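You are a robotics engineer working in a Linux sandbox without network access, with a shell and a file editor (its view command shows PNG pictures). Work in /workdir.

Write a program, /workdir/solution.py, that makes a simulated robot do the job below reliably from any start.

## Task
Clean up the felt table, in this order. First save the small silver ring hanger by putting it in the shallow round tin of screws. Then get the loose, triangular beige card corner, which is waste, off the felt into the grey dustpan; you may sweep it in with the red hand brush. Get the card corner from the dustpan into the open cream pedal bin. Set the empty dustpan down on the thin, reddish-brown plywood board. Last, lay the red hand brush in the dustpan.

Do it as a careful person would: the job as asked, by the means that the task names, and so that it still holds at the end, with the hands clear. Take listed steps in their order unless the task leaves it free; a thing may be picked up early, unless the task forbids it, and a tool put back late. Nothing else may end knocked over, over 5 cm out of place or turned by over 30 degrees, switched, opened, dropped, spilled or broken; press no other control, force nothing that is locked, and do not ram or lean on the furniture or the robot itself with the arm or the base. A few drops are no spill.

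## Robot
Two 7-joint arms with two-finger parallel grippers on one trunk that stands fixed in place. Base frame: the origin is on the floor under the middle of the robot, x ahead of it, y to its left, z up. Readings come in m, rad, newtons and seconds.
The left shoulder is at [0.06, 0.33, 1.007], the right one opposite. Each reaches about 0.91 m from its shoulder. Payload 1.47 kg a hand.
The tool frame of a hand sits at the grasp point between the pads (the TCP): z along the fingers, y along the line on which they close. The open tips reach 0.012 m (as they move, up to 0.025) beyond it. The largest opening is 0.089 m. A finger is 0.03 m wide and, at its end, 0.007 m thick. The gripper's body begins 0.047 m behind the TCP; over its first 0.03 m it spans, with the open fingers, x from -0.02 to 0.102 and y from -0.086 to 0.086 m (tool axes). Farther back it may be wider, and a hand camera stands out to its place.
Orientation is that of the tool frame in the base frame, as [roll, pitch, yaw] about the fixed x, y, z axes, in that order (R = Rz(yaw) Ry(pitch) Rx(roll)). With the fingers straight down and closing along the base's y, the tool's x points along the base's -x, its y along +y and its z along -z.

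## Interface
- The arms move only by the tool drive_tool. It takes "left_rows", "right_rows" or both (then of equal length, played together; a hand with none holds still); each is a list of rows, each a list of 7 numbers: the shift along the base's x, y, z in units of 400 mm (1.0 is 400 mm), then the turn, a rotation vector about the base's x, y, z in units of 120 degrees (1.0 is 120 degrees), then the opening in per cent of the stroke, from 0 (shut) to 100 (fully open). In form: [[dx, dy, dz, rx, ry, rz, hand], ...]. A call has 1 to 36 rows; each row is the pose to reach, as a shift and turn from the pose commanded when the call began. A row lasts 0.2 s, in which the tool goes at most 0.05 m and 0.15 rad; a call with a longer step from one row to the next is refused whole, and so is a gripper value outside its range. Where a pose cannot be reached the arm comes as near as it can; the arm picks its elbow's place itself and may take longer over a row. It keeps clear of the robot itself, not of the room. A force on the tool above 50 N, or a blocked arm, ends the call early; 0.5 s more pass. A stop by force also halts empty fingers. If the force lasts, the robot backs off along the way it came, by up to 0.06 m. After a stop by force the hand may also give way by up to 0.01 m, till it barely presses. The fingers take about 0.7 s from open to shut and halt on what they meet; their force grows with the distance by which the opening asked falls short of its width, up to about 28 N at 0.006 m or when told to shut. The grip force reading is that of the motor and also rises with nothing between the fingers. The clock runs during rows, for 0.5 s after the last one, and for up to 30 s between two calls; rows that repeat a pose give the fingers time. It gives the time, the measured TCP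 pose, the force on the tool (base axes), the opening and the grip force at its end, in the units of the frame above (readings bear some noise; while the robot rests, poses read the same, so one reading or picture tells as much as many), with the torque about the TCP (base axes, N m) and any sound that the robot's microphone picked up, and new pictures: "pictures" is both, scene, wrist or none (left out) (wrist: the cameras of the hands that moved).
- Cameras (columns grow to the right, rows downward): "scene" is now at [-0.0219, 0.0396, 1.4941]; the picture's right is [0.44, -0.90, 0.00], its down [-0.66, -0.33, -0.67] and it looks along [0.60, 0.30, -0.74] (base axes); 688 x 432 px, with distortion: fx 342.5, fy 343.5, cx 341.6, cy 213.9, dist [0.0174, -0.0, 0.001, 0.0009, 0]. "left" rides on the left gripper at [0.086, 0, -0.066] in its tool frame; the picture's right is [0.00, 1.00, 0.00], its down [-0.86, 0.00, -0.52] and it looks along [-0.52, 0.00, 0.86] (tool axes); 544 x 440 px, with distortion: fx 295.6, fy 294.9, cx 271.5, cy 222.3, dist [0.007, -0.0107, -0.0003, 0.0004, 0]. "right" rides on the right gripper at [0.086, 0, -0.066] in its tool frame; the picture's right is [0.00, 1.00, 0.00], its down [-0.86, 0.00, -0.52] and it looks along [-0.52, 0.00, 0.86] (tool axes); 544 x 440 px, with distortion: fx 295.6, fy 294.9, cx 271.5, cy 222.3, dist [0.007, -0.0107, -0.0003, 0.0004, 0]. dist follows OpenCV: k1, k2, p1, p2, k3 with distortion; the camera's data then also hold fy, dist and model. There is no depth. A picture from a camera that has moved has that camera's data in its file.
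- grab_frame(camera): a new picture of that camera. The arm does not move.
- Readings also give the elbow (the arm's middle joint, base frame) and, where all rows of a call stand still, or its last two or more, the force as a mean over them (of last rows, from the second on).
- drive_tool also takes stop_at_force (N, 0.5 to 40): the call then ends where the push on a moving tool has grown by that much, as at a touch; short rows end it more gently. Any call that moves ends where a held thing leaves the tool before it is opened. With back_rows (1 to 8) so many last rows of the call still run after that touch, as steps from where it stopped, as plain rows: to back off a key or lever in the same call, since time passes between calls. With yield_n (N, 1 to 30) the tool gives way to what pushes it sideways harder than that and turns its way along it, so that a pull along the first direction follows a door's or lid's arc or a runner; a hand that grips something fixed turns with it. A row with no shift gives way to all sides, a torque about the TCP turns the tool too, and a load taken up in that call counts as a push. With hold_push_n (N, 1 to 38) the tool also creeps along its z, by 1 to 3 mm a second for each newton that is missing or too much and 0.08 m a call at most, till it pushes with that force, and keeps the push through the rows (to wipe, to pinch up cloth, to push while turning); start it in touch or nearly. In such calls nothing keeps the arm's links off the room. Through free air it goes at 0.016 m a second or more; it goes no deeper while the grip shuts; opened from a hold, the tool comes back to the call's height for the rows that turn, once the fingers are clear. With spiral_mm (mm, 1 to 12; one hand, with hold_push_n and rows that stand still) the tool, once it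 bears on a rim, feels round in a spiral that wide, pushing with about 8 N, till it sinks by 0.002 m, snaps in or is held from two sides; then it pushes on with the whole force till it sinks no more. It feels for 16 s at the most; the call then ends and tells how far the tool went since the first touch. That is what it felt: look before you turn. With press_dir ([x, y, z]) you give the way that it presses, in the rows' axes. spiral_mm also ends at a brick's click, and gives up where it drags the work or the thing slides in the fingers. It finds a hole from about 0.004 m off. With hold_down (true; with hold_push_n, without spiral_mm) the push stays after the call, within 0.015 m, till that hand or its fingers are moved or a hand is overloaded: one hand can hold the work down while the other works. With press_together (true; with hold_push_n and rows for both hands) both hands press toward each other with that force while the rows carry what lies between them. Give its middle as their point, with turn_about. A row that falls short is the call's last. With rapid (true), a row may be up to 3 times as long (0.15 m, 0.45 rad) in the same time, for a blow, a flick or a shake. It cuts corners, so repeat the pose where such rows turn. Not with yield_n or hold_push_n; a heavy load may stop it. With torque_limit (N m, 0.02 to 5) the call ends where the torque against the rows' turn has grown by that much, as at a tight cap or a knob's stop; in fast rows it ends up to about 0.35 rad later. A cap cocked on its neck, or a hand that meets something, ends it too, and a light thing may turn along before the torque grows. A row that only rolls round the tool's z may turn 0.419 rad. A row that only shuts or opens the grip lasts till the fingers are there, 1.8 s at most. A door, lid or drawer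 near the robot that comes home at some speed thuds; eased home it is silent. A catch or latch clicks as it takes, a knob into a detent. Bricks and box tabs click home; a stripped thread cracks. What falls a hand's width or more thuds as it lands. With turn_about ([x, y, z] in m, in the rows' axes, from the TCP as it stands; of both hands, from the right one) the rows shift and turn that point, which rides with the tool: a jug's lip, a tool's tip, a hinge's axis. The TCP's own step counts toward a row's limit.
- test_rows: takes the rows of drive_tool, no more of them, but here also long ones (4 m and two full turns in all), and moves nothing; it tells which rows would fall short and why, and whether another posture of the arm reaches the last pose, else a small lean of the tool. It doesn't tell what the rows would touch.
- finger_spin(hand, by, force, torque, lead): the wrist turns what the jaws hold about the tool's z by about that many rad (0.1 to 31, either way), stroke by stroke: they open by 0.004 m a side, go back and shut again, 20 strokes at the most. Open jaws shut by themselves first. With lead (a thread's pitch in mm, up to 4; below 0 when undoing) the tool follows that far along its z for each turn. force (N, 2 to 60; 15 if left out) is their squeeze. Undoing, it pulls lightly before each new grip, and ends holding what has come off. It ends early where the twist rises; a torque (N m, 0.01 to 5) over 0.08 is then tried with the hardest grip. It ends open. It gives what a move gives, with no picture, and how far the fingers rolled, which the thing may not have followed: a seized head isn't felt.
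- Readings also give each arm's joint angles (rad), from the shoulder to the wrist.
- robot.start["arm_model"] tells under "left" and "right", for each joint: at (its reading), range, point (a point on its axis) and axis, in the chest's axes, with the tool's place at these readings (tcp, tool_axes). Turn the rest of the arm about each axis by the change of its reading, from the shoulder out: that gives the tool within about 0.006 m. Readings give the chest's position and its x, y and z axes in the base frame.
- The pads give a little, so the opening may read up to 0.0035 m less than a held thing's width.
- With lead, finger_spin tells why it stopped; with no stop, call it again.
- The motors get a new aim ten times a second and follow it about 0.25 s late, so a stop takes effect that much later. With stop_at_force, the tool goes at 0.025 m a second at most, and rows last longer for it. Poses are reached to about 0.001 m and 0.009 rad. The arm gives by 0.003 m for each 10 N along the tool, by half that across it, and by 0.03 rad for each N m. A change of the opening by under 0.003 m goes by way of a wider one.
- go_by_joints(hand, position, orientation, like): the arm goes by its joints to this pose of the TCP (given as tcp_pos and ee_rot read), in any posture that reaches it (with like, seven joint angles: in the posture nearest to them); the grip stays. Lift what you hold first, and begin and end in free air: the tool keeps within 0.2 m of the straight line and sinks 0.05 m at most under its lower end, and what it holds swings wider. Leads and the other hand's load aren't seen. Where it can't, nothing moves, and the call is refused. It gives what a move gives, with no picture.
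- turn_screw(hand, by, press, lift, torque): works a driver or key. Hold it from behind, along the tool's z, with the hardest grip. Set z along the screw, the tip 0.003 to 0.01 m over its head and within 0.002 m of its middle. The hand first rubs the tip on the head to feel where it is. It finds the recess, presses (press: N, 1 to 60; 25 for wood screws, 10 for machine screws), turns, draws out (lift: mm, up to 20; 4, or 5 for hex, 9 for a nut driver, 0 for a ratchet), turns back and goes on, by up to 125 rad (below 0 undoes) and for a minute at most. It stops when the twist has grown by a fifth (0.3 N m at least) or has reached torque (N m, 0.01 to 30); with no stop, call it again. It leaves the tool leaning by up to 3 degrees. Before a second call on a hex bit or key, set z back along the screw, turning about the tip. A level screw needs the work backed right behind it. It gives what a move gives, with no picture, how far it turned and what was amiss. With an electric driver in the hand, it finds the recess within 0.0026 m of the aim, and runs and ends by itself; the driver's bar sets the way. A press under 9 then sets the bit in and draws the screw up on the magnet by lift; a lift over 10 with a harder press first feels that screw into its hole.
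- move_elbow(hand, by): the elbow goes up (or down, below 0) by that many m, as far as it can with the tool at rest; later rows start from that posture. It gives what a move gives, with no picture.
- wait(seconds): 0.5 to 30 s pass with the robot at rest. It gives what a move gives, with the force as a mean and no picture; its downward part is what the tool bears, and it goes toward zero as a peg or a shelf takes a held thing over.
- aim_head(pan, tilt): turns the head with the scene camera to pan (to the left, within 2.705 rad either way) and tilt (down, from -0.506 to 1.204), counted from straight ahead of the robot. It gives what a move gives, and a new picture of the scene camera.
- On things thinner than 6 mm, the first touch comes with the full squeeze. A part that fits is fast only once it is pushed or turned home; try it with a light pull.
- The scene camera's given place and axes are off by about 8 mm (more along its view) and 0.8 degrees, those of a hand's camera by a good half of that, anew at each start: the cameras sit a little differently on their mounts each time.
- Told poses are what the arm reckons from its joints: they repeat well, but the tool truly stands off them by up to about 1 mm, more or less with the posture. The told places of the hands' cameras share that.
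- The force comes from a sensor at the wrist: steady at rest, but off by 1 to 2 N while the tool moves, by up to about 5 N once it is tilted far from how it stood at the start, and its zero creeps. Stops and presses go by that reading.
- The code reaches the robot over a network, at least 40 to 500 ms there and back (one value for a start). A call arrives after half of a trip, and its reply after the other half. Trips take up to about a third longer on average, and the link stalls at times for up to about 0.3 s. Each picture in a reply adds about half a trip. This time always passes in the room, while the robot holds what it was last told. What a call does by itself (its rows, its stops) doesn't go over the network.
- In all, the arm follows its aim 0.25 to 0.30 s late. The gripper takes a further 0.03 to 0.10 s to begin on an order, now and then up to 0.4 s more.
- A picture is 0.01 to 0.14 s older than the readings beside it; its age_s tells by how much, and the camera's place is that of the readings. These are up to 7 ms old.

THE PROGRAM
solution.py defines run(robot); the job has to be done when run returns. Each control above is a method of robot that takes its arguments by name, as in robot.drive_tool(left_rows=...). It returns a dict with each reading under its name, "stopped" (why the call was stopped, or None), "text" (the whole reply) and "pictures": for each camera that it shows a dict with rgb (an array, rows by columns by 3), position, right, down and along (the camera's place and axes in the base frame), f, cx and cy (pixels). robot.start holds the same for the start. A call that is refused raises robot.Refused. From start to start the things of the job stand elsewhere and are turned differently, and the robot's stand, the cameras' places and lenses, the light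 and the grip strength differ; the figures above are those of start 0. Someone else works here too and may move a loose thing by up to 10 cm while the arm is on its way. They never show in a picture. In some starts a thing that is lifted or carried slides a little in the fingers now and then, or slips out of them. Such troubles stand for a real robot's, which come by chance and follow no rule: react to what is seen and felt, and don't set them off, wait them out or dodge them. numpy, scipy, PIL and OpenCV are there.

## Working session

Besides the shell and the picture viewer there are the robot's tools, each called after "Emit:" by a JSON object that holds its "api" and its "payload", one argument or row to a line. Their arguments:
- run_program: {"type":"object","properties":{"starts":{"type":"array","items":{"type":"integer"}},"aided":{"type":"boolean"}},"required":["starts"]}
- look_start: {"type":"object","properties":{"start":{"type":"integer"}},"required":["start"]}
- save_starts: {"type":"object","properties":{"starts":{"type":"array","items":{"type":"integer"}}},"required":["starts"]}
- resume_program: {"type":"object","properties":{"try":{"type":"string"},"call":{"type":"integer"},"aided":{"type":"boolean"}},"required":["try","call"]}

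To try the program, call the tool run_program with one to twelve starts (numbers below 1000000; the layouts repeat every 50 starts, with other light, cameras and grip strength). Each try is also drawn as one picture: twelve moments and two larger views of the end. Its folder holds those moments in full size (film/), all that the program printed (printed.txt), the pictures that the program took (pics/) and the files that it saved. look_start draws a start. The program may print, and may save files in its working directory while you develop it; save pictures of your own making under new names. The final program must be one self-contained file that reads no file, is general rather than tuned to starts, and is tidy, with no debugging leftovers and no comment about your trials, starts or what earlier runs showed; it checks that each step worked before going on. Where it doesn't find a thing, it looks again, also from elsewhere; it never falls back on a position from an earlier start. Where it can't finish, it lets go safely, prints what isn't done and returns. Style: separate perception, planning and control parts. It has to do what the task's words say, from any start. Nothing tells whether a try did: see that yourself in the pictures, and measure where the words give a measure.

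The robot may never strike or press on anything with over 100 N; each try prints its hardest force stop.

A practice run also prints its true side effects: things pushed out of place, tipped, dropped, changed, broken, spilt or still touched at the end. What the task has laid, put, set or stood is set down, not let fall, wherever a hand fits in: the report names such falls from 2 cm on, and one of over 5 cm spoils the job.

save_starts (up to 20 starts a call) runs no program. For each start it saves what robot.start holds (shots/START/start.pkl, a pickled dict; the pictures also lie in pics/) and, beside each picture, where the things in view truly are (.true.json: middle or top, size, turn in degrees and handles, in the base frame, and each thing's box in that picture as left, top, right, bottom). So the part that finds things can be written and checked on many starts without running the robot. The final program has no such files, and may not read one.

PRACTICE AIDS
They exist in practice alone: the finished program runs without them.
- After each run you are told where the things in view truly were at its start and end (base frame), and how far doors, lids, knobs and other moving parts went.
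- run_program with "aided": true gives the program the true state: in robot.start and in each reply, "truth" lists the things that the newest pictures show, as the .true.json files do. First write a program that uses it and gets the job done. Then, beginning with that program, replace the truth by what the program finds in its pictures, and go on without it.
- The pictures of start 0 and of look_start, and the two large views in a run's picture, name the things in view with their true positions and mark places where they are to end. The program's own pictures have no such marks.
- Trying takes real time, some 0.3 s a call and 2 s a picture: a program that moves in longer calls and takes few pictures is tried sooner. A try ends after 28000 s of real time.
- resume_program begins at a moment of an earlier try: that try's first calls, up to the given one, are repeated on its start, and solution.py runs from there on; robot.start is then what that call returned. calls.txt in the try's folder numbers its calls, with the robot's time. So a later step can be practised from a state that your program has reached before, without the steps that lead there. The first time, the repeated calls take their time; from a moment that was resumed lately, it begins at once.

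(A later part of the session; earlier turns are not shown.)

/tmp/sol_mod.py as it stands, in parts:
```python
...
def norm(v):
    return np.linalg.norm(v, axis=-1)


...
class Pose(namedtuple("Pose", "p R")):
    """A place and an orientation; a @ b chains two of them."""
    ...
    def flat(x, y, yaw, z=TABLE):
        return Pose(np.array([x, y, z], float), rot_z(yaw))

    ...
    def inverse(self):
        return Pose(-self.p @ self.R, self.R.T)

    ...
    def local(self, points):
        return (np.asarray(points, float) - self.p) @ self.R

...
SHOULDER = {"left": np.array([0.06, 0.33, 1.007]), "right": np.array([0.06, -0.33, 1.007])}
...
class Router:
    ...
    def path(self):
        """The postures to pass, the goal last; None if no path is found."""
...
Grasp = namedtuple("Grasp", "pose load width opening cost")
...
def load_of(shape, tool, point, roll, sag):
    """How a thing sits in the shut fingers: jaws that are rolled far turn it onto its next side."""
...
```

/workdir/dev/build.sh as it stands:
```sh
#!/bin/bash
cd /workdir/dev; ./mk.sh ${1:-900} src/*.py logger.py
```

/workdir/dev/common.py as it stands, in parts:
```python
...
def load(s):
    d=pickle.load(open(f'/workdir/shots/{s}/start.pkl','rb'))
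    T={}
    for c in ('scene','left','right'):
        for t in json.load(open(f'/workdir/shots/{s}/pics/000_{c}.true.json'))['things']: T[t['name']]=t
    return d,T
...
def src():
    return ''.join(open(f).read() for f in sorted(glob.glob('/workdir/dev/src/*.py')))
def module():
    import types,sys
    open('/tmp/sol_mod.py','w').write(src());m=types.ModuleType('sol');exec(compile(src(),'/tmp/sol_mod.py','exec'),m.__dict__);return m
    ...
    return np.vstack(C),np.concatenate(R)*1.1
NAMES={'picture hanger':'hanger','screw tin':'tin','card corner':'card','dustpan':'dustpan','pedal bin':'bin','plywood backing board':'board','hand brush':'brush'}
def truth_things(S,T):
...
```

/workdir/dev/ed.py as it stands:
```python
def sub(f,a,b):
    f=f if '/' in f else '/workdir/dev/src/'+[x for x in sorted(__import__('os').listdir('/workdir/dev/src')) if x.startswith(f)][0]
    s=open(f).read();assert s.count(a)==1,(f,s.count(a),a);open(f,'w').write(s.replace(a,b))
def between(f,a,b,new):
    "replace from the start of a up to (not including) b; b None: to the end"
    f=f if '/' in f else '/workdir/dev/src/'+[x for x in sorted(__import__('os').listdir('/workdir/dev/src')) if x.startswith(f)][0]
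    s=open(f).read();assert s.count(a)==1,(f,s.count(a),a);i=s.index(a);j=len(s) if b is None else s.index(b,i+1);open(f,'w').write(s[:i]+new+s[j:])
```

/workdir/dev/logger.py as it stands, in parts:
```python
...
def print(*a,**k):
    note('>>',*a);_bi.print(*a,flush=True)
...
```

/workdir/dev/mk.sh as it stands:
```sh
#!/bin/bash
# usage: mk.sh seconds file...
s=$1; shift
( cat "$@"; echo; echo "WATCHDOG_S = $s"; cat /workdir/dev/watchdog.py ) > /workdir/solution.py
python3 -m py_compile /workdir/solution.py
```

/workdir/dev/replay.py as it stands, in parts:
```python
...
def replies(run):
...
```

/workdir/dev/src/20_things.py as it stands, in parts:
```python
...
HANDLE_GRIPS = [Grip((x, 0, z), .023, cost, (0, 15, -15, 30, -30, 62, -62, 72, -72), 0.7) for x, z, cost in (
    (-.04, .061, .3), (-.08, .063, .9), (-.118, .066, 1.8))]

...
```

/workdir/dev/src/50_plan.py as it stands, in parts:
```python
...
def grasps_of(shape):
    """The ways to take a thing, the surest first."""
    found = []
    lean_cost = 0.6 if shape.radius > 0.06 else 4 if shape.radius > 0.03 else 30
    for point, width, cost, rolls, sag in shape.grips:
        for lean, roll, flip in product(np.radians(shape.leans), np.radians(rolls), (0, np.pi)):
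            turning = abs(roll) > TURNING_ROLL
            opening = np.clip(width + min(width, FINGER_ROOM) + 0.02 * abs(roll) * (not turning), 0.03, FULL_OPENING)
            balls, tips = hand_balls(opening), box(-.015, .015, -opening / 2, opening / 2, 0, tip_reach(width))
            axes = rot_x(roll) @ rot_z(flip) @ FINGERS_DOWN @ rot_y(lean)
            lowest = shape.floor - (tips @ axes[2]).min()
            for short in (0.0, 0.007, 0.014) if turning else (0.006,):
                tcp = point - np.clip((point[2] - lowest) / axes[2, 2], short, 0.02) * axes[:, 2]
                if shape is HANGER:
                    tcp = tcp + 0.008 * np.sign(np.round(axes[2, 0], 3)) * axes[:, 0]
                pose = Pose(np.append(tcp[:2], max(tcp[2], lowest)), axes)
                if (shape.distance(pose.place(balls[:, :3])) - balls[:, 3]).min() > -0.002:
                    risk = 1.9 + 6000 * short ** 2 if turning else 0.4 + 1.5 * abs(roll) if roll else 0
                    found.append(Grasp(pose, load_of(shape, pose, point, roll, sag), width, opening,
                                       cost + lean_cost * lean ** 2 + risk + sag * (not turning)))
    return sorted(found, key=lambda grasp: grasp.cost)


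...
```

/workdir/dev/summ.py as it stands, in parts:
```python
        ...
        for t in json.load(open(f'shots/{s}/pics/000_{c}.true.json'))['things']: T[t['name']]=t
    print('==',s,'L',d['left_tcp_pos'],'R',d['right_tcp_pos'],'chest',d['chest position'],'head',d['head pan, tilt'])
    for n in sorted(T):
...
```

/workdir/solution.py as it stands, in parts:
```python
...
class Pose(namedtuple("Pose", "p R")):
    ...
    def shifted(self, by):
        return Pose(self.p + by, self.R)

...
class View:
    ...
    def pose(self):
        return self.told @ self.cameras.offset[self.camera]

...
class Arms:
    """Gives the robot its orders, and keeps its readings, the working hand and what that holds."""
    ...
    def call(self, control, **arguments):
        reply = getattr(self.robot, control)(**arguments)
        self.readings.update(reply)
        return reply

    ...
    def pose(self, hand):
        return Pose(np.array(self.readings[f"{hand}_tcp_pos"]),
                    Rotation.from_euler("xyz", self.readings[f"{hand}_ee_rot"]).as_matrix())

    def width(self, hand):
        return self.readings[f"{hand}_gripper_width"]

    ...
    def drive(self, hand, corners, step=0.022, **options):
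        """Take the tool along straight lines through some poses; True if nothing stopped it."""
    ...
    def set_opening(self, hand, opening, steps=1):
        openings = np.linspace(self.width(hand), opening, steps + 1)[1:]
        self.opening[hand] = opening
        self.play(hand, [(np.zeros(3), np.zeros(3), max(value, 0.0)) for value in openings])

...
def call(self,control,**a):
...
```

```bash
cd /workdir; grep -n "take brush" -B6 -A45 runs/037_start235/log.txt | cut -c1-230 | head -90; for r in 035_start135 036_start135 034_start85; do ls -d runs/*_start${r#*start}; done
```

```text
166-===== look dustpan None
167-107    0.0 grab_ left
168-  find dustpan 4/-0
169-  transfer left c4.6 g0.8 x-0.04 lean 63 roll -62 3.2s
170-  transfer None 0.2s
171->> relay brush direct 4.6 None 0s
172:===== take brush None
173-108  176.2 drive l p[0.832 0.273 0.954] w0.0460 g0 F[-0.5 -0.1 -0.1] 
174-  route 2 0.03 [0.074 0.037] 0.1s
175-109  177.5 go_by l p[0.835 0.307 0.973] w0.0460 g0 F[-0.4  0.3  0.3] 
176-110  179.0 go_by l p[0.843 0.415 0.953] w0.0460 g0 F[-0.3 -0.1  0. ] 
177-111  180.5 go_by l p[0.839 0.521 0.96 ] w0.0460 g0 F[-0.5  0.  -0.1] 
178-112  181.8 go_by l p[0.82  0.619 0.995] w0.0464 g0 F[-0.3  0.4 -0.1] 
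179-113  183.1 go_by l p[0.794 0.693 1.056] w0.0460 g0 F[-0.2  0.2 -0.2] 
180-114    0.0 grab_ left
181-  find brush 10/-1
182-115  190.9 drive l p[0.808 0.696 0.888] w0.0460 g0 F[-0.3  0.1 -0.3] 
183-116    0.0 grab_ left
184-  find brush 3/-0
185-117  194.1 drive l p[0.85  0.718 0.865] w0.0464 g0 F[-0.2  0.2 -0.1] 
186-118  196.3 drive l p[0.85  0.718 0.864] w0.0000 g21 F[-0.4  0.1 -0.3]  [brush (0.913, 0.701, 0.818, -62.0, 90) rel[0.055 0.016 0.056]]
187-119  197.5 drive l p[0.85  0.718 0.864] w0.0460 g0 F[-0.1  0.2  0. ] 
188-120  200.5 drive l p[0.795 0.691 1.056] w0.0460 g0 F[-0.1  0.1 -0.3] 
189-  vantage [0.868 0.684 0.838] 0.45 left 0.1s
190-121  201.8 drive l p[0.795 0.692 1.056] w0.0888 g0 F[0.  0.2 0. ] 
191-  route 3 0.03 [0.035 0.046] 0.1s
192-122  203.3 go_by l p[0.841 0.575 1.122] w0.0888 g0 F[-0.1  0.1  0. ] 
193-123  204.5 go_by l p[0.791 0.619 1.152] w0.0888 g0 F[-0.1  0.1  0. ] 
194-124  205.8 go_by l p[0.736 0.655 1.173] w0.0888 g0 F[-0.3  0.   0. ] 
195-125  207.1 go_by l p[0.675 0.682 1.187] w0.0888 g0 F[ 0.2  0.2 -0.1] 
196-126  208.0 go_by l p[0.689 0.66  1.147] w0.0888 g0 F[-0.2  0.2 -0.3] 
197-127    0.0 grab_ left
198-  find brush** 43/-1
199->> Trying again: the fingers did not get hold of the brush.
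200-  transfer None 0.3s
201-  transfer None 0.1s
202->> relay brush direct 12.0 None 0s
203-  vantage [0.908 0.7   0.818] 0.45 left 0.1s
204-128  210.0 drive l p[0.689 0.659 1.147] w0.0888 g0 F[-0.5  0.  -0.1] 
205-129  211.1 go_by l p[0.763 0.592 1.128] w0.0888 g0 F[-0.3 -0.1  0.1] 
206-130    0.0 grab_ left
207->> Trying again: no hand can take the brush to the dustpan.
208-  transfer None 0.1s
209-  transfer None 0.2s
210->> relay brush direct 12.0 None 0s
211-  vantage [0.908 0.699 0.818] 0.45 left 0.2s
212-131  212.4 drive l p[0.763 0.592 1.127] w0.0888 g0 F[-0.3  0.2 -0.2] 
213-132  213.2 go_by l p[0.763 0.591 1.127] w0.0888 g0 F[-0.1  0.3  0. ] 
214-133    0.0 grab_ left
215->> Trying again: no hand can take the brush to the dustpan.
216-  transfer None 0.1s
217-  transfer None 0.1s
runs/036_start135
runs/036_start135
runs/030_start85
```

```bash
cd /workdir; cat dev/pv.py; ls runs/037_start235 runs/037_start235/pics | head -70; grep -n "take brush" -A18 runs/036_start135/log.txt | cut -c1-200 | tail -12;  sed -n 112,122p runs/037_start235/calls.txt | cut -c1-200
```

```text
"pv.py RUN NAME cols scale n1 n2 ...: pictures by log number, with the true place of NAME ringed (last known truth at or after it)"
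from logs import *
run,name,cols,scale,*ns=sys.argv[1:];es=entries(run);ims=[];L=[]
for n in ns:
    k=[i for i,e in enumerate(es) if e["n"]>=int(n)][0];e=es[k];p=loadpic(e['file']);im=np.clip(255*(p['rgb']/255.)**.8,0,255).astype(np.uint8)
    t=[x['T'][name] for x in es[k:]+es[k::-1] if name in x['T']]
    if t: u=proj(p,t[0]['centre']);cv2.circle(im,tuple(int(a) for a in u),int(.03*p['f']/np.linalg.norm(p['position']-t[0]['centre']))+5,(0,255,0),1)
    ims.append(im);L.append(n+' '+os.path.basename(e['file'])[:-4])
mont(ims,'/workdir/view/a.png',int(cols),float(scale),L)
runs/037_start235:
calls.txt
film
film.png
log.txt
pics
pics.pkl
printed.txt
replies.pkl
solution.py

runs/037_start235/pics:
000_left.json
000_left.png
000_right.json
000_right.png
000_scene.json
000_scene.png
001_scene.json
001_scene.png
002_scene.json
002_scene.png
003_scene.json
003_scene.png
014_scene.json
014_scene.png
019_left.json
019_left.png
022_left.json
022_left.png
028_left.json
028_left.png
031_left.json
031_left.png
036_left.json
036_left.png
042_left.json
042_left.png
045_left.json
045_left.png
053_left.json
053_left.png
056_left.json
056_left.png
061_left.json
061_left.png
064_left.json
064_left.png
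067_left.json
067_left.png
078_left.json
078_left.png
082_left.json
082_left.png
085_left.json
085_left.png
089_left.json
089_left.png
107_left.json
107_left.png
109_left.json
109_left.png
120_left.json
120_left.png
121_scene.json
121_scene.png
123_left.json
123_left.png
124_scene.json
124_scene.png
169-106  171.0 go_by l p[0.855 0.593 1.056] w0.0460 g0 F[ 0.9  0.3 -0.1] 
170-107    0.0 grab_ left
171-  find brush 5/2
172-108  180.7 drive l p[0.803 0.706 0.888] w0.0460 g0 F[ 0.9  0.6 -0.5] 
173-109    0.0 grab_ left
174-  find brush 2/-2
175-110  183.8 drive l p[0.849 0.723 0.865] w0.0460 g0 F[0.5 0.7 0.2] 
176-111  185.9 drive l p[0.849 0.723 0.865] w0.0221 g28 F[2.6 0.6 1.5]  [brush (0.875, 0.69, 0.839, -56.0, 27) rel[-0.039 -0.017  0.024]]
177-112  189.0 drive l p[0.857 0.593 1.056] w0.0221 g28 F[ 1.2  0.3 -2.3]  [brush (0.884, 0.562, 1.028, -54.0, 27) rel[-0.039 -0.017  0.026]]
178-===== put brush dustpan
179-  route 3 0.03 [0.035 0.044] 0.1s
180-113  190.4 go_by l p[0.863 0.532 1.062] w0.0221 g28 F[ 0.7  0.2 -2.4]  [brush (0.87, 0.506, 1.02, -77.0, 41) rel[-0.038 -0.017  0.026]]
112 181.8 s go_by_joints
113 183.1 s go_by_joints
114 183.2 s grab_frame
115 190.9 s drive_tool
116 191.0 s grab_frame
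117 194.1 s drive_tool
118 196.3 s drive_tool
119 197.5 s drive_tool
120 200.5 s drive_tool
121 201.8 s drive_tool
122 203.3 s go_by_joints
```

```bash
cd /workdir/dev; python pv.py 037_start235 brush 3 1 114 116 127; python - <<'E'
import sys;sys.path.insert(0,'/workdir/dev')
from common import *; import replay as R
S=module()
for run,k in (('037_start235',117),('036_start135',110)):
    rs=R.replies(run);r=rs[k][2]
    t=[t for rr in rs[:k+1] if rr[2] for t in (rr[2].get('truth') or []) if t['name']=='hand brush'][-1]
    b=S.Pose.flat(*t['centre'][:2],np.radians(t['yaw']))
    tool=S.Pose(np.array(r['left_tcp_pos']),S.Rotation.from_euler('xyz',r['left_ee_rot']).as_matrix())
    rel=b.inverse()@tool
    print(run,t['centre'],t['yaw'],rel.p.round(4),'\n',rel.R.round(2), 'reach',np.linalg.norm(tool.p-S.SHOULDER['left']))
    print('handle centre in tool',rel.local([[-.04,0,.061],[-.03,0,.061],[-.05,0,.061],[-.017,0,.055]]).round(4))
E
```

```text
037_start235 [0.871, 0.688, 0.839] -68.0 [-0.0354 -0.0083  0.0647] 
 [[ 0.97 -0.   -0.25]
 [ 0.22 -0.48  0.85]
 [-0.12 -0.88 -0.46]] reach 0.8914373674016588
handle centre in tool [[-0.0022 -0.0007  0.01  ]
 [ 0.0075 -0.0007  0.0075]
 [-0.0119 -0.0007  0.0125]
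 [ 0.0208  0.0045  0.007 ]]
036_start135 [0.87, 0.688, 0.839] -68.0 [-0.04   -0.0065  0.065 ] 
 [[-1.    0.02  0.03]
 [ 0.03  0.47  0.88]
 [ 0.    0.88 -0.47]] reach 0.8926915984818048
handle centre in tool [[ 0.0002 -0.0005  0.0076]
 [-0.0098 -0.0004  0.0079]
 [ 0.0102 -0.0007  0.0073]
 [-0.0228 -0.0055  0.0111]]
```

View /workdir/view/a.png

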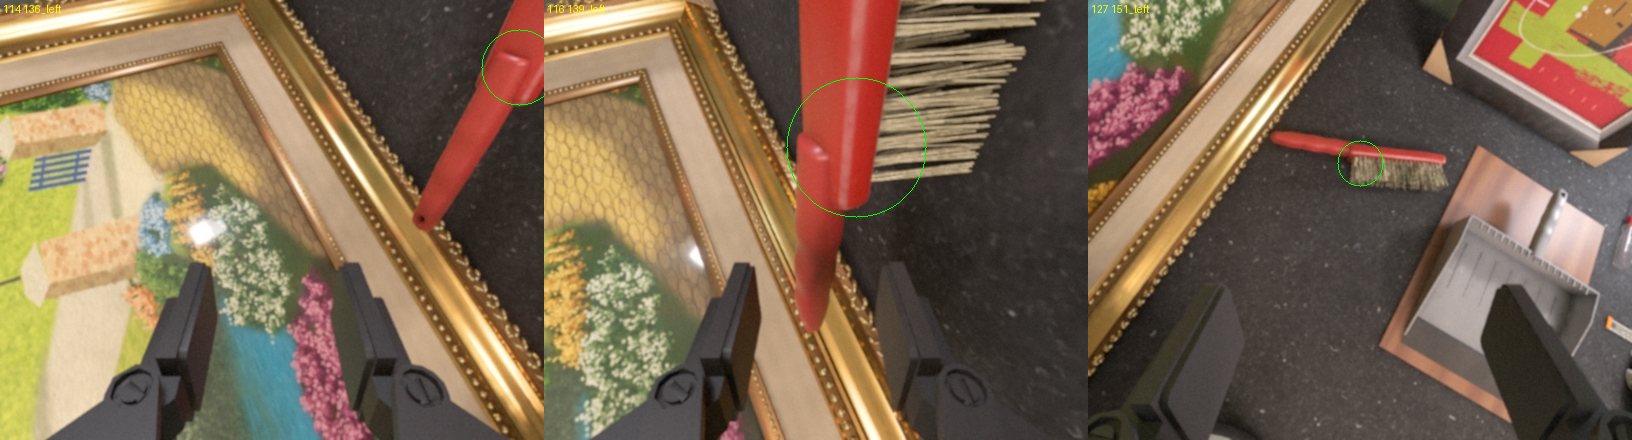

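```bash
cd /workdir; cat > dev/exp11.py <<'E'

import json
def run(robot):
    P=json.load(open('/workdir/dev/exp11.json')) if False else PARAMS
    arms=Arms(robot);h='left';arms.hand=h;arms.opening[h]=0.046
    b=Pose.flat(0.871,0.688,np.radians(-68))
    tool=arms.pose(h);rel=b.inverse()@tool
    R=rel.R
    centre=np.array([P['x'],0,.061])
    p=centre-P['short']*R[:,2]-P['down']*R[:,1]*np.sign(R[2,1])
    arms.drive(h,[b@Pose(p,R)])
    print('at',(b.inverse()@arms.pose(h)).p.round(4),'wanted',p.round(4))
    arms.set_opening(h,0.0,steps=P['steps'])
    print('width',arms.width(h),arms.readings['left_wrist_force'])
    r=arms.call('grab_frame',camera=h)
    print([(t['centre'],t['yaw'],t['tilt']) for t in r['truth'] if 'brush' in t['name']])
    if arms.width(h)>0.005:
        arms.drive(h,[arms.pose(h).shifted(np.array([-.03,-.015,.1]))])
        r=arms.call('grab_frame',camera=h)
        print('lifted',arms.width(h),[(t['centre'],t['yaw'],t['tilt']) for t in r['truth'] if 'brush' in t['name']])
E
cat > dev/x11.sh <<'E'
cd /workdir; (cat dev/src/*.py; echo "PARAMS=dict($1)"; cat dev/exp11.py) > solution.py
E
bash dev/x11.sh "x=-.038,short=.0095,down=0,steps=4"
```

```text
(no output)
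```

Emit:
{"api": "resume_program", "payload": {
  "try": "037_start235",
  "call": 116,
  "aided": true
}}

```text
start 235: the program ran to its end; ended at 195 s after 3 calls; force stops 0; side effects: none; picture: runs/038_start235/film.png
truly, at the start (base frame, m): picture hanger middle [0.489, 0.38, 0.807], turned 0.0 degrees; screw tin middle [0.562, 0.139, 0.807], turned 17.0 degrees; card corner middle [0.434, -0.118, 0.813], turned -95.0 degrees; dustpan middle [0.37, 0.288, 0.832], turned -90.0 degrees; pedal bin middle [0.387, 0.656, 0.972], turned 31.0 degrees; plywood backing board middle [0.872, 0.393, 0.802], turned -2.0 degrees; hand brush middle [0.87, 0.688, 0.839], turned -68.0 degrees
truly, at the end (base frame, m): picture hanger middle [0.563, 0.143, 0.811], turned -29.0 degrees; screw tin middle [0.562, 0.139, 0.807], turned 17.0 degrees; dustpan middle [0.868, 0.392, 0.836], turned 179.0 degrees; pedal bin middle [0.387, 0.656, 0.972], turned 31.0 degrees; plywood backing board middle [0.872, 0.393, 0.802], turned -2.0 degrees; hand brush middle [0.92, 0.701, 0.818], turned -58.0 degrees; garden painting middle [0.744, 0.908, 1.222], turned 0.0 degrees
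truly, parts that move: pedal turns from 0 (shut) to 6 (open) degrees: -0 at the start, -0 to -0 on the way, -0 at the end; stapler base turns from 170 (shut) to 0 (open) degrees: 0.2 at the start, 0.2 to 0.2 on the way, 0.2 at the end; stapler handle turns from 0 (shut) to 8 (open) degrees: -0 at the start, -0 to -0 on the way, -0 at the end; pedal bin lid turns from 0 (shut) to 94 (open) degrees: 94 at the start, 94 to 94 on the way, 94 at the end
at [-0.0355 -0.0082  0.0653] wanted [-0.0357 -0.0081  0.0653]
width 0.0 [-0.1, 0.2, -0.2]
[([0.92, 0.701, 0.818], -58.0, 90)]
```

```bash
cd /workdir; bash dev/x11.sh "x=-.038,short=.0095,down=0.006,steps=4"
```

```text
(no output)
```

Emit:
{"api": "resume_program", "payload": {
  "try": "037_start235",
  "call": 116,
  "aided": true
}}

```text
start 235: the program ran to its end; ended at 197 s after 5 calls; force stops 0; side effects: hand brush is still touched; picture: runs/039_start235/film.png
truly, at the start (base frame, m): picture hanger middle [0.489, 0.38, 0.807], turned 0.0 degrees; screw tin middle [0.562, 0.139, 0.807], turned 17.0 degrees; card corner middle [0.434, -0.118, 0.813], turned -95.0 degrees; dustpan middle [0.37, 0.288, 0.832], turned -90.0 degrees; pedal bin middle [0.387, 0.656, 0.972], turned 31.0 degrees; plywood backing board middle [0.872, 0.393, 0.802], turned -2.0 degrees; hand brush middle [0.87, 0.688, 0.839], turned -68.0 degrees
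truly, at the end (base frame, m): picture hanger middle [0.563, 0.143, 0.811], turned -29.0 degrees; screw tin middle [0.562, 0.139, 0.807], turned 17.0 degrees; dustpan middle [0.868, 0.392, 0.836], turned 179.0 degrees; pedal bin middle [0.387, 0.656, 0.972], turned 31.0 degrees; plywood backing board middle [0.872, 0.393, 0.802], turned -2.0 degrees; hand brush middle [0.836, 0.672, 0.938], turned -58.0 degrees; garden painting middle [0.744, 0.908, 1.222], turned 0.0 degrees; pedal middle [0.464, 0.527, 0.839], turned to -0.0 degrees (shut 0.0, open 6.0)
truly, parts that move: pedal turns from 0 (shut) to 6 (open) degrees: -0 at the start, -0 to -0 on the way, -0 at the end
at [-0.036  -0.0114  0.0597] wanted [-0.0357 -0.0109  0.06  ]
width 0.0224 [1.0, -0.5, 2.5]
[([0.867, 0.686, 0.84], -58.0, 27)]
lifted 0.022 [([0.836, 0.672, 0.938], -58.0, 28)]
```

```bash
cd /workdir; bash dev/x11.sh "x=-.048,short=.0095,down=0.0,steps=4"
```

```text
(no output)
```

Emit:
{"api": "resume_program", "payload": {
  "try": "037_start235",
  "call": 116,
  "aided": true
}}

```text
start 235: the program ran to its end; ended at 197 s after 5 calls; force stops 0; side effects: hand brush is still touched; picture: runs/040_start235/film.png
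truly, at the start (base frame, m): picture hanger middle [0.489, 0.38, 0.807], turned 0.0 degrees; screw tin middle [0.562, 0.139, 0.807], turned 17.0 degrees; card corner middle [0.434, -0.118, 0.813], turned -95.0 degrees; dustpan middle [0.37, 0.288, 0.832], turned -90.0 degrees; pedal bin middle [0.387, 0.656, 0.972], turned 31.0 degrees; plywood backing board middle [0.872, 0.393, 0.802], turned -2.0 degrees; hand brush middle [0.87, 0.688, 0.839], turned -68.0 degrees
truly, at the end (base frame, m): picture hanger middle [0.563, 0.143, 0.811], turned -29.0 degrees; screw tin middle [0.562, 0.139, 0.807], turned 17.0 degrees; dustpan middle [0.868, 0.392, 0.836], turned 179.0 degrees; pedal bin middle [0.387, 0.656, 0.972], turned 31.0 degrees; plywood backing board middle [0.872, 0.393, 0.802], turned -2.0 degrees; hand brush middle [0.847, 0.678, 0.937], turned -54.0 degrees; garden painting middle [0.744, 0.908, 1.222], turned 0.0 degrees; pedal middle [0.464, 0.527, 0.839], turned to -0.0 degrees (shut 0.0, open 6.0)
truly, parts that move: pedal turns from 0 (shut) to 6 (open) degrees: -0 at the start, -0 to -0 on the way, -0 at the end
at [-0.0445 -0.008   0.0664] wanted [-0.0457 -0.0081  0.0653]
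width 0.022 [0.1, 0.1, 0.4]
[([0.878, 0.691, 0.839], -54.0, 28)]
lifted 0.022 [([0.847, 0.678, 0.937], -54.0, 28)]
```

```bash
cd /workdir; bash dev/x11.sh "x=-.038,short=.003,down=0.0,steps=4"
```

```text
(no output)
```

Emit:
{"api": "resume_program", "payload": {
  "try": "037_start235",
  "call": 116,
  "aided": true
}}

```text
start 235: the program ran to its end; ended at 195 s after 3 calls; force stops 0; side effects: none; picture: runs/041_start235/film.png
truly, at the start (base frame, m): picture hanger middle [0.489, 0.38, 0.807], turned 0.0 degrees; screw tin middle [0.562, 0.139, 0.807], turned 17.0 degrees; card corner middle [0.434, -0.118, 0.813], turned -95.0 degrees; dustpan middle [0.37, 0.288, 0.832], turned -90.0 degrees; pedal bin middle [0.387, 0.656, 0.972], turned 31.0 degrees; plywood backing board middle [0.872, 0.393, 0.802], turned -2.0 degrees; hand brush middle [0.87, 0.688, 0.839], turned -68.0 degrees
truly, at the end (base frame, m): picture hanger middle [0.563, 0.143, 0.811], turned -29.0 degrees; screw tin middle [0.562, 0.139, 0.807], turned 17.0 degrees; dustpan middle [0.868, 0.392, 0.836], turned 179.0 degrees; pedal bin middle [0.387, 0.656, 0.972], turned 31.0 degrees; plywood backing board middle [0.872, 0.393, 0.802], turned -2.0 degrees; hand brush middle [0.92, 0.7, 0.818], turned -60.0 degrees; garden painting middle [0.744, 0.908, 1.222], turned 0.0 degrees
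truly, parts that move: pedal turns from 0 (shut) to 6 (open) degrees: -0 at the start, -0 to -0 on the way, -0 at the end
at [-0.0372 -0.0024  0.0617] wanted [-0.0373 -0.0026  0.0624]
width 0.0 [-0.2, 0.0, -0.1]
[([0.92, 0.7, 0.818], -60.0, 90)]
```

```bash
cd /workdir; cat dev/tplan.py; OMP_NUM_THREADS=1 timeout 550 python dev/tplan.py $(seq 0 19) > /tmp/p0a.txt 2>&1 & cd /workdir; OMP_NUM_THREADS=1 timeout 550 python dev/tplan.py $(seq 20 39) > /tmp/p0b.txt 2>&1; wait; cat /tmp/p0a.txt /tmp/p0b.txt | cut -c1-250 | head -12
```

```text
import sys,time; sys.path.insert(0,'/workdir/dev')
from common import *
S=module();np.set_printoptions(precision=2,suppress=True,linewidth=200)
for s in map(int,sys.argv[1:]):
    d,T=load(s);th=truth_things(S,T);W=truth_wall(S,th);J={h:np.array(d[h+'_joint angles']) for h in S.HANDS}
    out="%2d "%s;pan=th["dustpan"].pose;front=(pan.R[:,1],pan.p@pan.R[:,1]-.205)
    for name,target,gf in (('hanger','tin',S.goals_in_tin),('card','dustpan',S.card_goals_in_pan),('card','bin',S.goals_in_bin),('dustpan','board',S.goals_on_board),('brush','dustpan',S.brush_goals_in_pan)):
        if name not in th: continue
        t=time.time();P=S.Planner(th,W,front,J);gg=S.partial(gf,th[target]);G=gg(th[name].shape);x=P.transfer(th[name],gg)
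        if x is None: out+='| %s NONE %.1fs'%(name[:4],time.time()-t);pose=G[0].pose
        else:
            pose=x.goal.pose;out+='| %s %s c%.1f g%.1f l%2d'%(name[:4],x.hand[0],x.cost,x.goal.cost,round(np.degrees(np.arccos(-x.grasp.pose.R[2,2]))))
            if name=='brush': out+=' x%.2f s%d gc%.1f'%(x.grasp.pose.p[0],round(np.degrees(np.arcsin(x.grasp.pose.R[2,1]))),x.grasp.cost)
            out+=' %.0fs'%(time.time()-t)
        if target in('tin','bin'): del th[name]
        else: th[name]=S.Thing(th[name].shape,pose)
    print(out,flush=True)
 0 | hang l c3.0 g0.3 l12 0s| card l c0.5 g0.0 l 0 0s| card l c0.5 g0.1 l 0 2s| dust l c2.3 g0.7 l30 3s| brus NONE 1.6s
 1 | hang l c1.3 g0.0 l 0 1s| card l c0.5 g0.0 l 0 1s| card l c0.6 g0.0 l 0 2s| dust l c0.4 g0.0 l 0 0s| brus l c1.8 g0.3 l45 x0.03 s0 gc0.4 0s
 2 | hang l c1.3 g0.0 l 0 1s| card l c0.3 g0.0 l 0 0s| card l c0.6 g0.0 l 0 1s| dust l c0.6 g0.0 l 0 1s| brus l c2.5 g0.4 l37 x0.04 s22 gc1.1 3s
 3 | hang l c1.3 g0.0 l 0 1s| card r c0.4 g0.0 l 0 0s| card l c0.6 g0.0 l 0 1s| dust l c0.7 g0.0 l30 1s| brus l c1.4 g0.3 l45 x0.04 s0 gc0.4 0s
 4 | hang l c1.4 g0.0 l 0 1s| card r c0.7 g0.0 l15 1s| card l c0.6 g0.0 l 0 1s| dust l c0.5 g0.0 l15 1s| brus l c1.7 g0.4 l15 x0.07 s0 gc0.2 1s
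 5 | hang l c1.4 g0.0 l 0 1s| card r c0.5 g0.0 l 0 1s| card l c0.9 g0.0 l 0 2s| dust l c0.5 g0.0 l 0 1s| brus l c1.3 g0.3 l45 x0.03 s0 gc0.4 0s
 6 | hang l c1.7 g0.0 l 0 1s| card l c0.4 g0.0 l 0 0s| card l c0.7 g0.0 l 0 0s| dust l c0.5 g0.0 l 0 1s| brus l c1.2 g0.3 l15 x0.04 s0 gc0.0 1s
 7 | hang l c1.4 g0.0 l 0 1s| card l c0.5 g0.0 l 0 1s| card l c0.8 g0.1 l 0 3s| dust l c0.5 g0.0 l15 1s| brus l c1.7 g0.3 l12 x0.04 s-12 gc0.7 1s
 8 | hang l c1.4 g0.0 l 0 1s| card l c0.5 g0.0 l 0 0s| card l c0.5 g0.0 l 0 1s| dust l c0.6 g0.0 l 0 1s| brus l c5.3 g0.7 l52 x0.12 s-30 gc2.6 5s
 9 | hang r c1.2 g0.0 l 0 0s| card r c0.4 g0.0 l 0 0s| card r c0.7 g0.1 l 0 2s| dust r c0.6 g0.0 l15 1s
10 | hang l c1.4 g0.0 l 0 0s| card l c0.6 g0.0 l 0 1s| card l c0.9 g0.0 l 0 2s| dust l c0.4 g0.0 l 0 0s| brus l c2.5 g0.3 l37 x0.08 s-22 gc1.3 1s
11 | hang l c1.3 g0.0 l 0 1s| card l c0.4 g0.0 l 0 0s| card l c0.6 g0.0 l 0 1s| dust l c0.4 g0.0 l 0 0s| brus l c1.9 g0.3 l26 x0.03 s-22 gc1.0 1s
```

```bash
cd /workdir; cat > /tmp/e1.py <<'E'
import sys;sys.path.insert(0,'/workdir/dev')
from ed import *
sub('20','''    (-.04, .061, .3), (-.08, .063, .9)''','''    (-.048, .061, .3), (-.08, .063, .9)''')
sub('50','''                pose = Pose(np.append(tcp[:2], max(tcp[2], lowest)), axes)
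                if (shape''','''                pose = Pose(np.append(tcp[:2], max(tcp[2], lowest)), axes)
                load = load_of(shape, pose, point, roll, sag)
                # The upper finger has to touch first, or the lower one would topple the thing.
                pose = pose.shifted(-0.004 * turning * np.sign(axes[2, 1]) * axes[:, 1])
                if (shape''')
sub('50','''                    found.append(Grasp(pose, load_of(shape, pose, point, roll, sag), width, opening,
                                       cost + lean_cost * lean ** 2 + risk + sag * (not turning)))''','''                    risk += lean_cost * lean ** 2 + sag * (not turning)
                    found.append(Grasp(pose, load, width, opening, cost + risk))''')
E
python /tmp/e1.py; OMP_NUM_THREADS=1 timeout 550 python dev/tplan.py $(seq 0 19) > /tmp/p1a.txt 2>&1 & cd /workdir; sleep 1; OMP_NUM_THREADS=1 timeout 550 python dev/tplan.py $(seq 20 39) > /tmp/p1b.txt 2>&1; wait; f(){ cat $@ | sed 's/ [0-9.]*s|/|/g; s/ [0-9.]*s$//; s/|.*| brus/ brus/' | grep brus; }; diff <(f /tmp/p0a.txt /tmp/p0b.txt) <(f /tmp/p1a.txt /tmp/p1b.txt) | grep '^[<>]' | cut -c1-100
```

```text
< 35  brus l c4.8 g0.8 l63 x-0.04 s62 gc2.5
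> 35  brus l c4.8 g0.9 l62 x-0.05 s-62 gc2.5
```

```bash
cd /workdir; dev/build.sh 1200; tail -5 solution.py | cut -c1-100; cat dev/verdict.py | head -40
```

```text
    _t = _th.Timer(WATCHDOG_S, _die); _t.daemon = True; _t.start()
    try:
        _inner_run(robot)
    finally:
        _t.cancel()
"verdict.py RUN: last true places, each relative to its target (from the aided log)"
import sys,glob,pickle,numpy as np
N={'picture hanger':'hanger','screw tin':'tin','card corner':'card','dustpan':'dustpan','pedal bin':'bin','plywood backing board':'board','hand brush':'brush'}
for run in sys.argv[1:]:
  for d in sorted(glob.glob('/workdir/runs/%s*'%run)):
    T={};F={};fmax=0
    with open(d+'/replies.pkl','rb') as f:
        for _ in range(5000):
            try: c,a,r=pickle.load(f)
            except EOFError: break
            for t in (r or {}).get('truth') or []:
                if t['name'] in N: T[N[t['name']]]=t;F.setdefault(N[t['name']],t)
    def rel(a,b):
        if a not in T: return '?'
        v=np.array(T[a]['centre'])-T[b]['centre'];y=np.radians(T[b]['yaw']);c,s=np.cos(y),np.sin(y)
        return '%s(%.0f %.0f z%.0f y%.0f t%.0f)'%(a[:4],1000*(c*v[0]+s*v[1]),1000*(c*v[1]-s*v[0]),1000*(T[a]['centre'][2]-.8),(T[a]['yaw']-T[b]['yaw']+180)%360-180,T[a]['tilt'])
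    mv=['%s moved %.0f'%(n,1000*x) for n in('tin','bin','board') for x in [np.linalg.norm(np.array(T[n]['centre'])-F[n]['centre'])] if x>.002]
    print(d[14:],rel('hanger','tin'),rel('card','bin'),rel('dustpan','board'),rel('brush','dustpan'),*mv)
```

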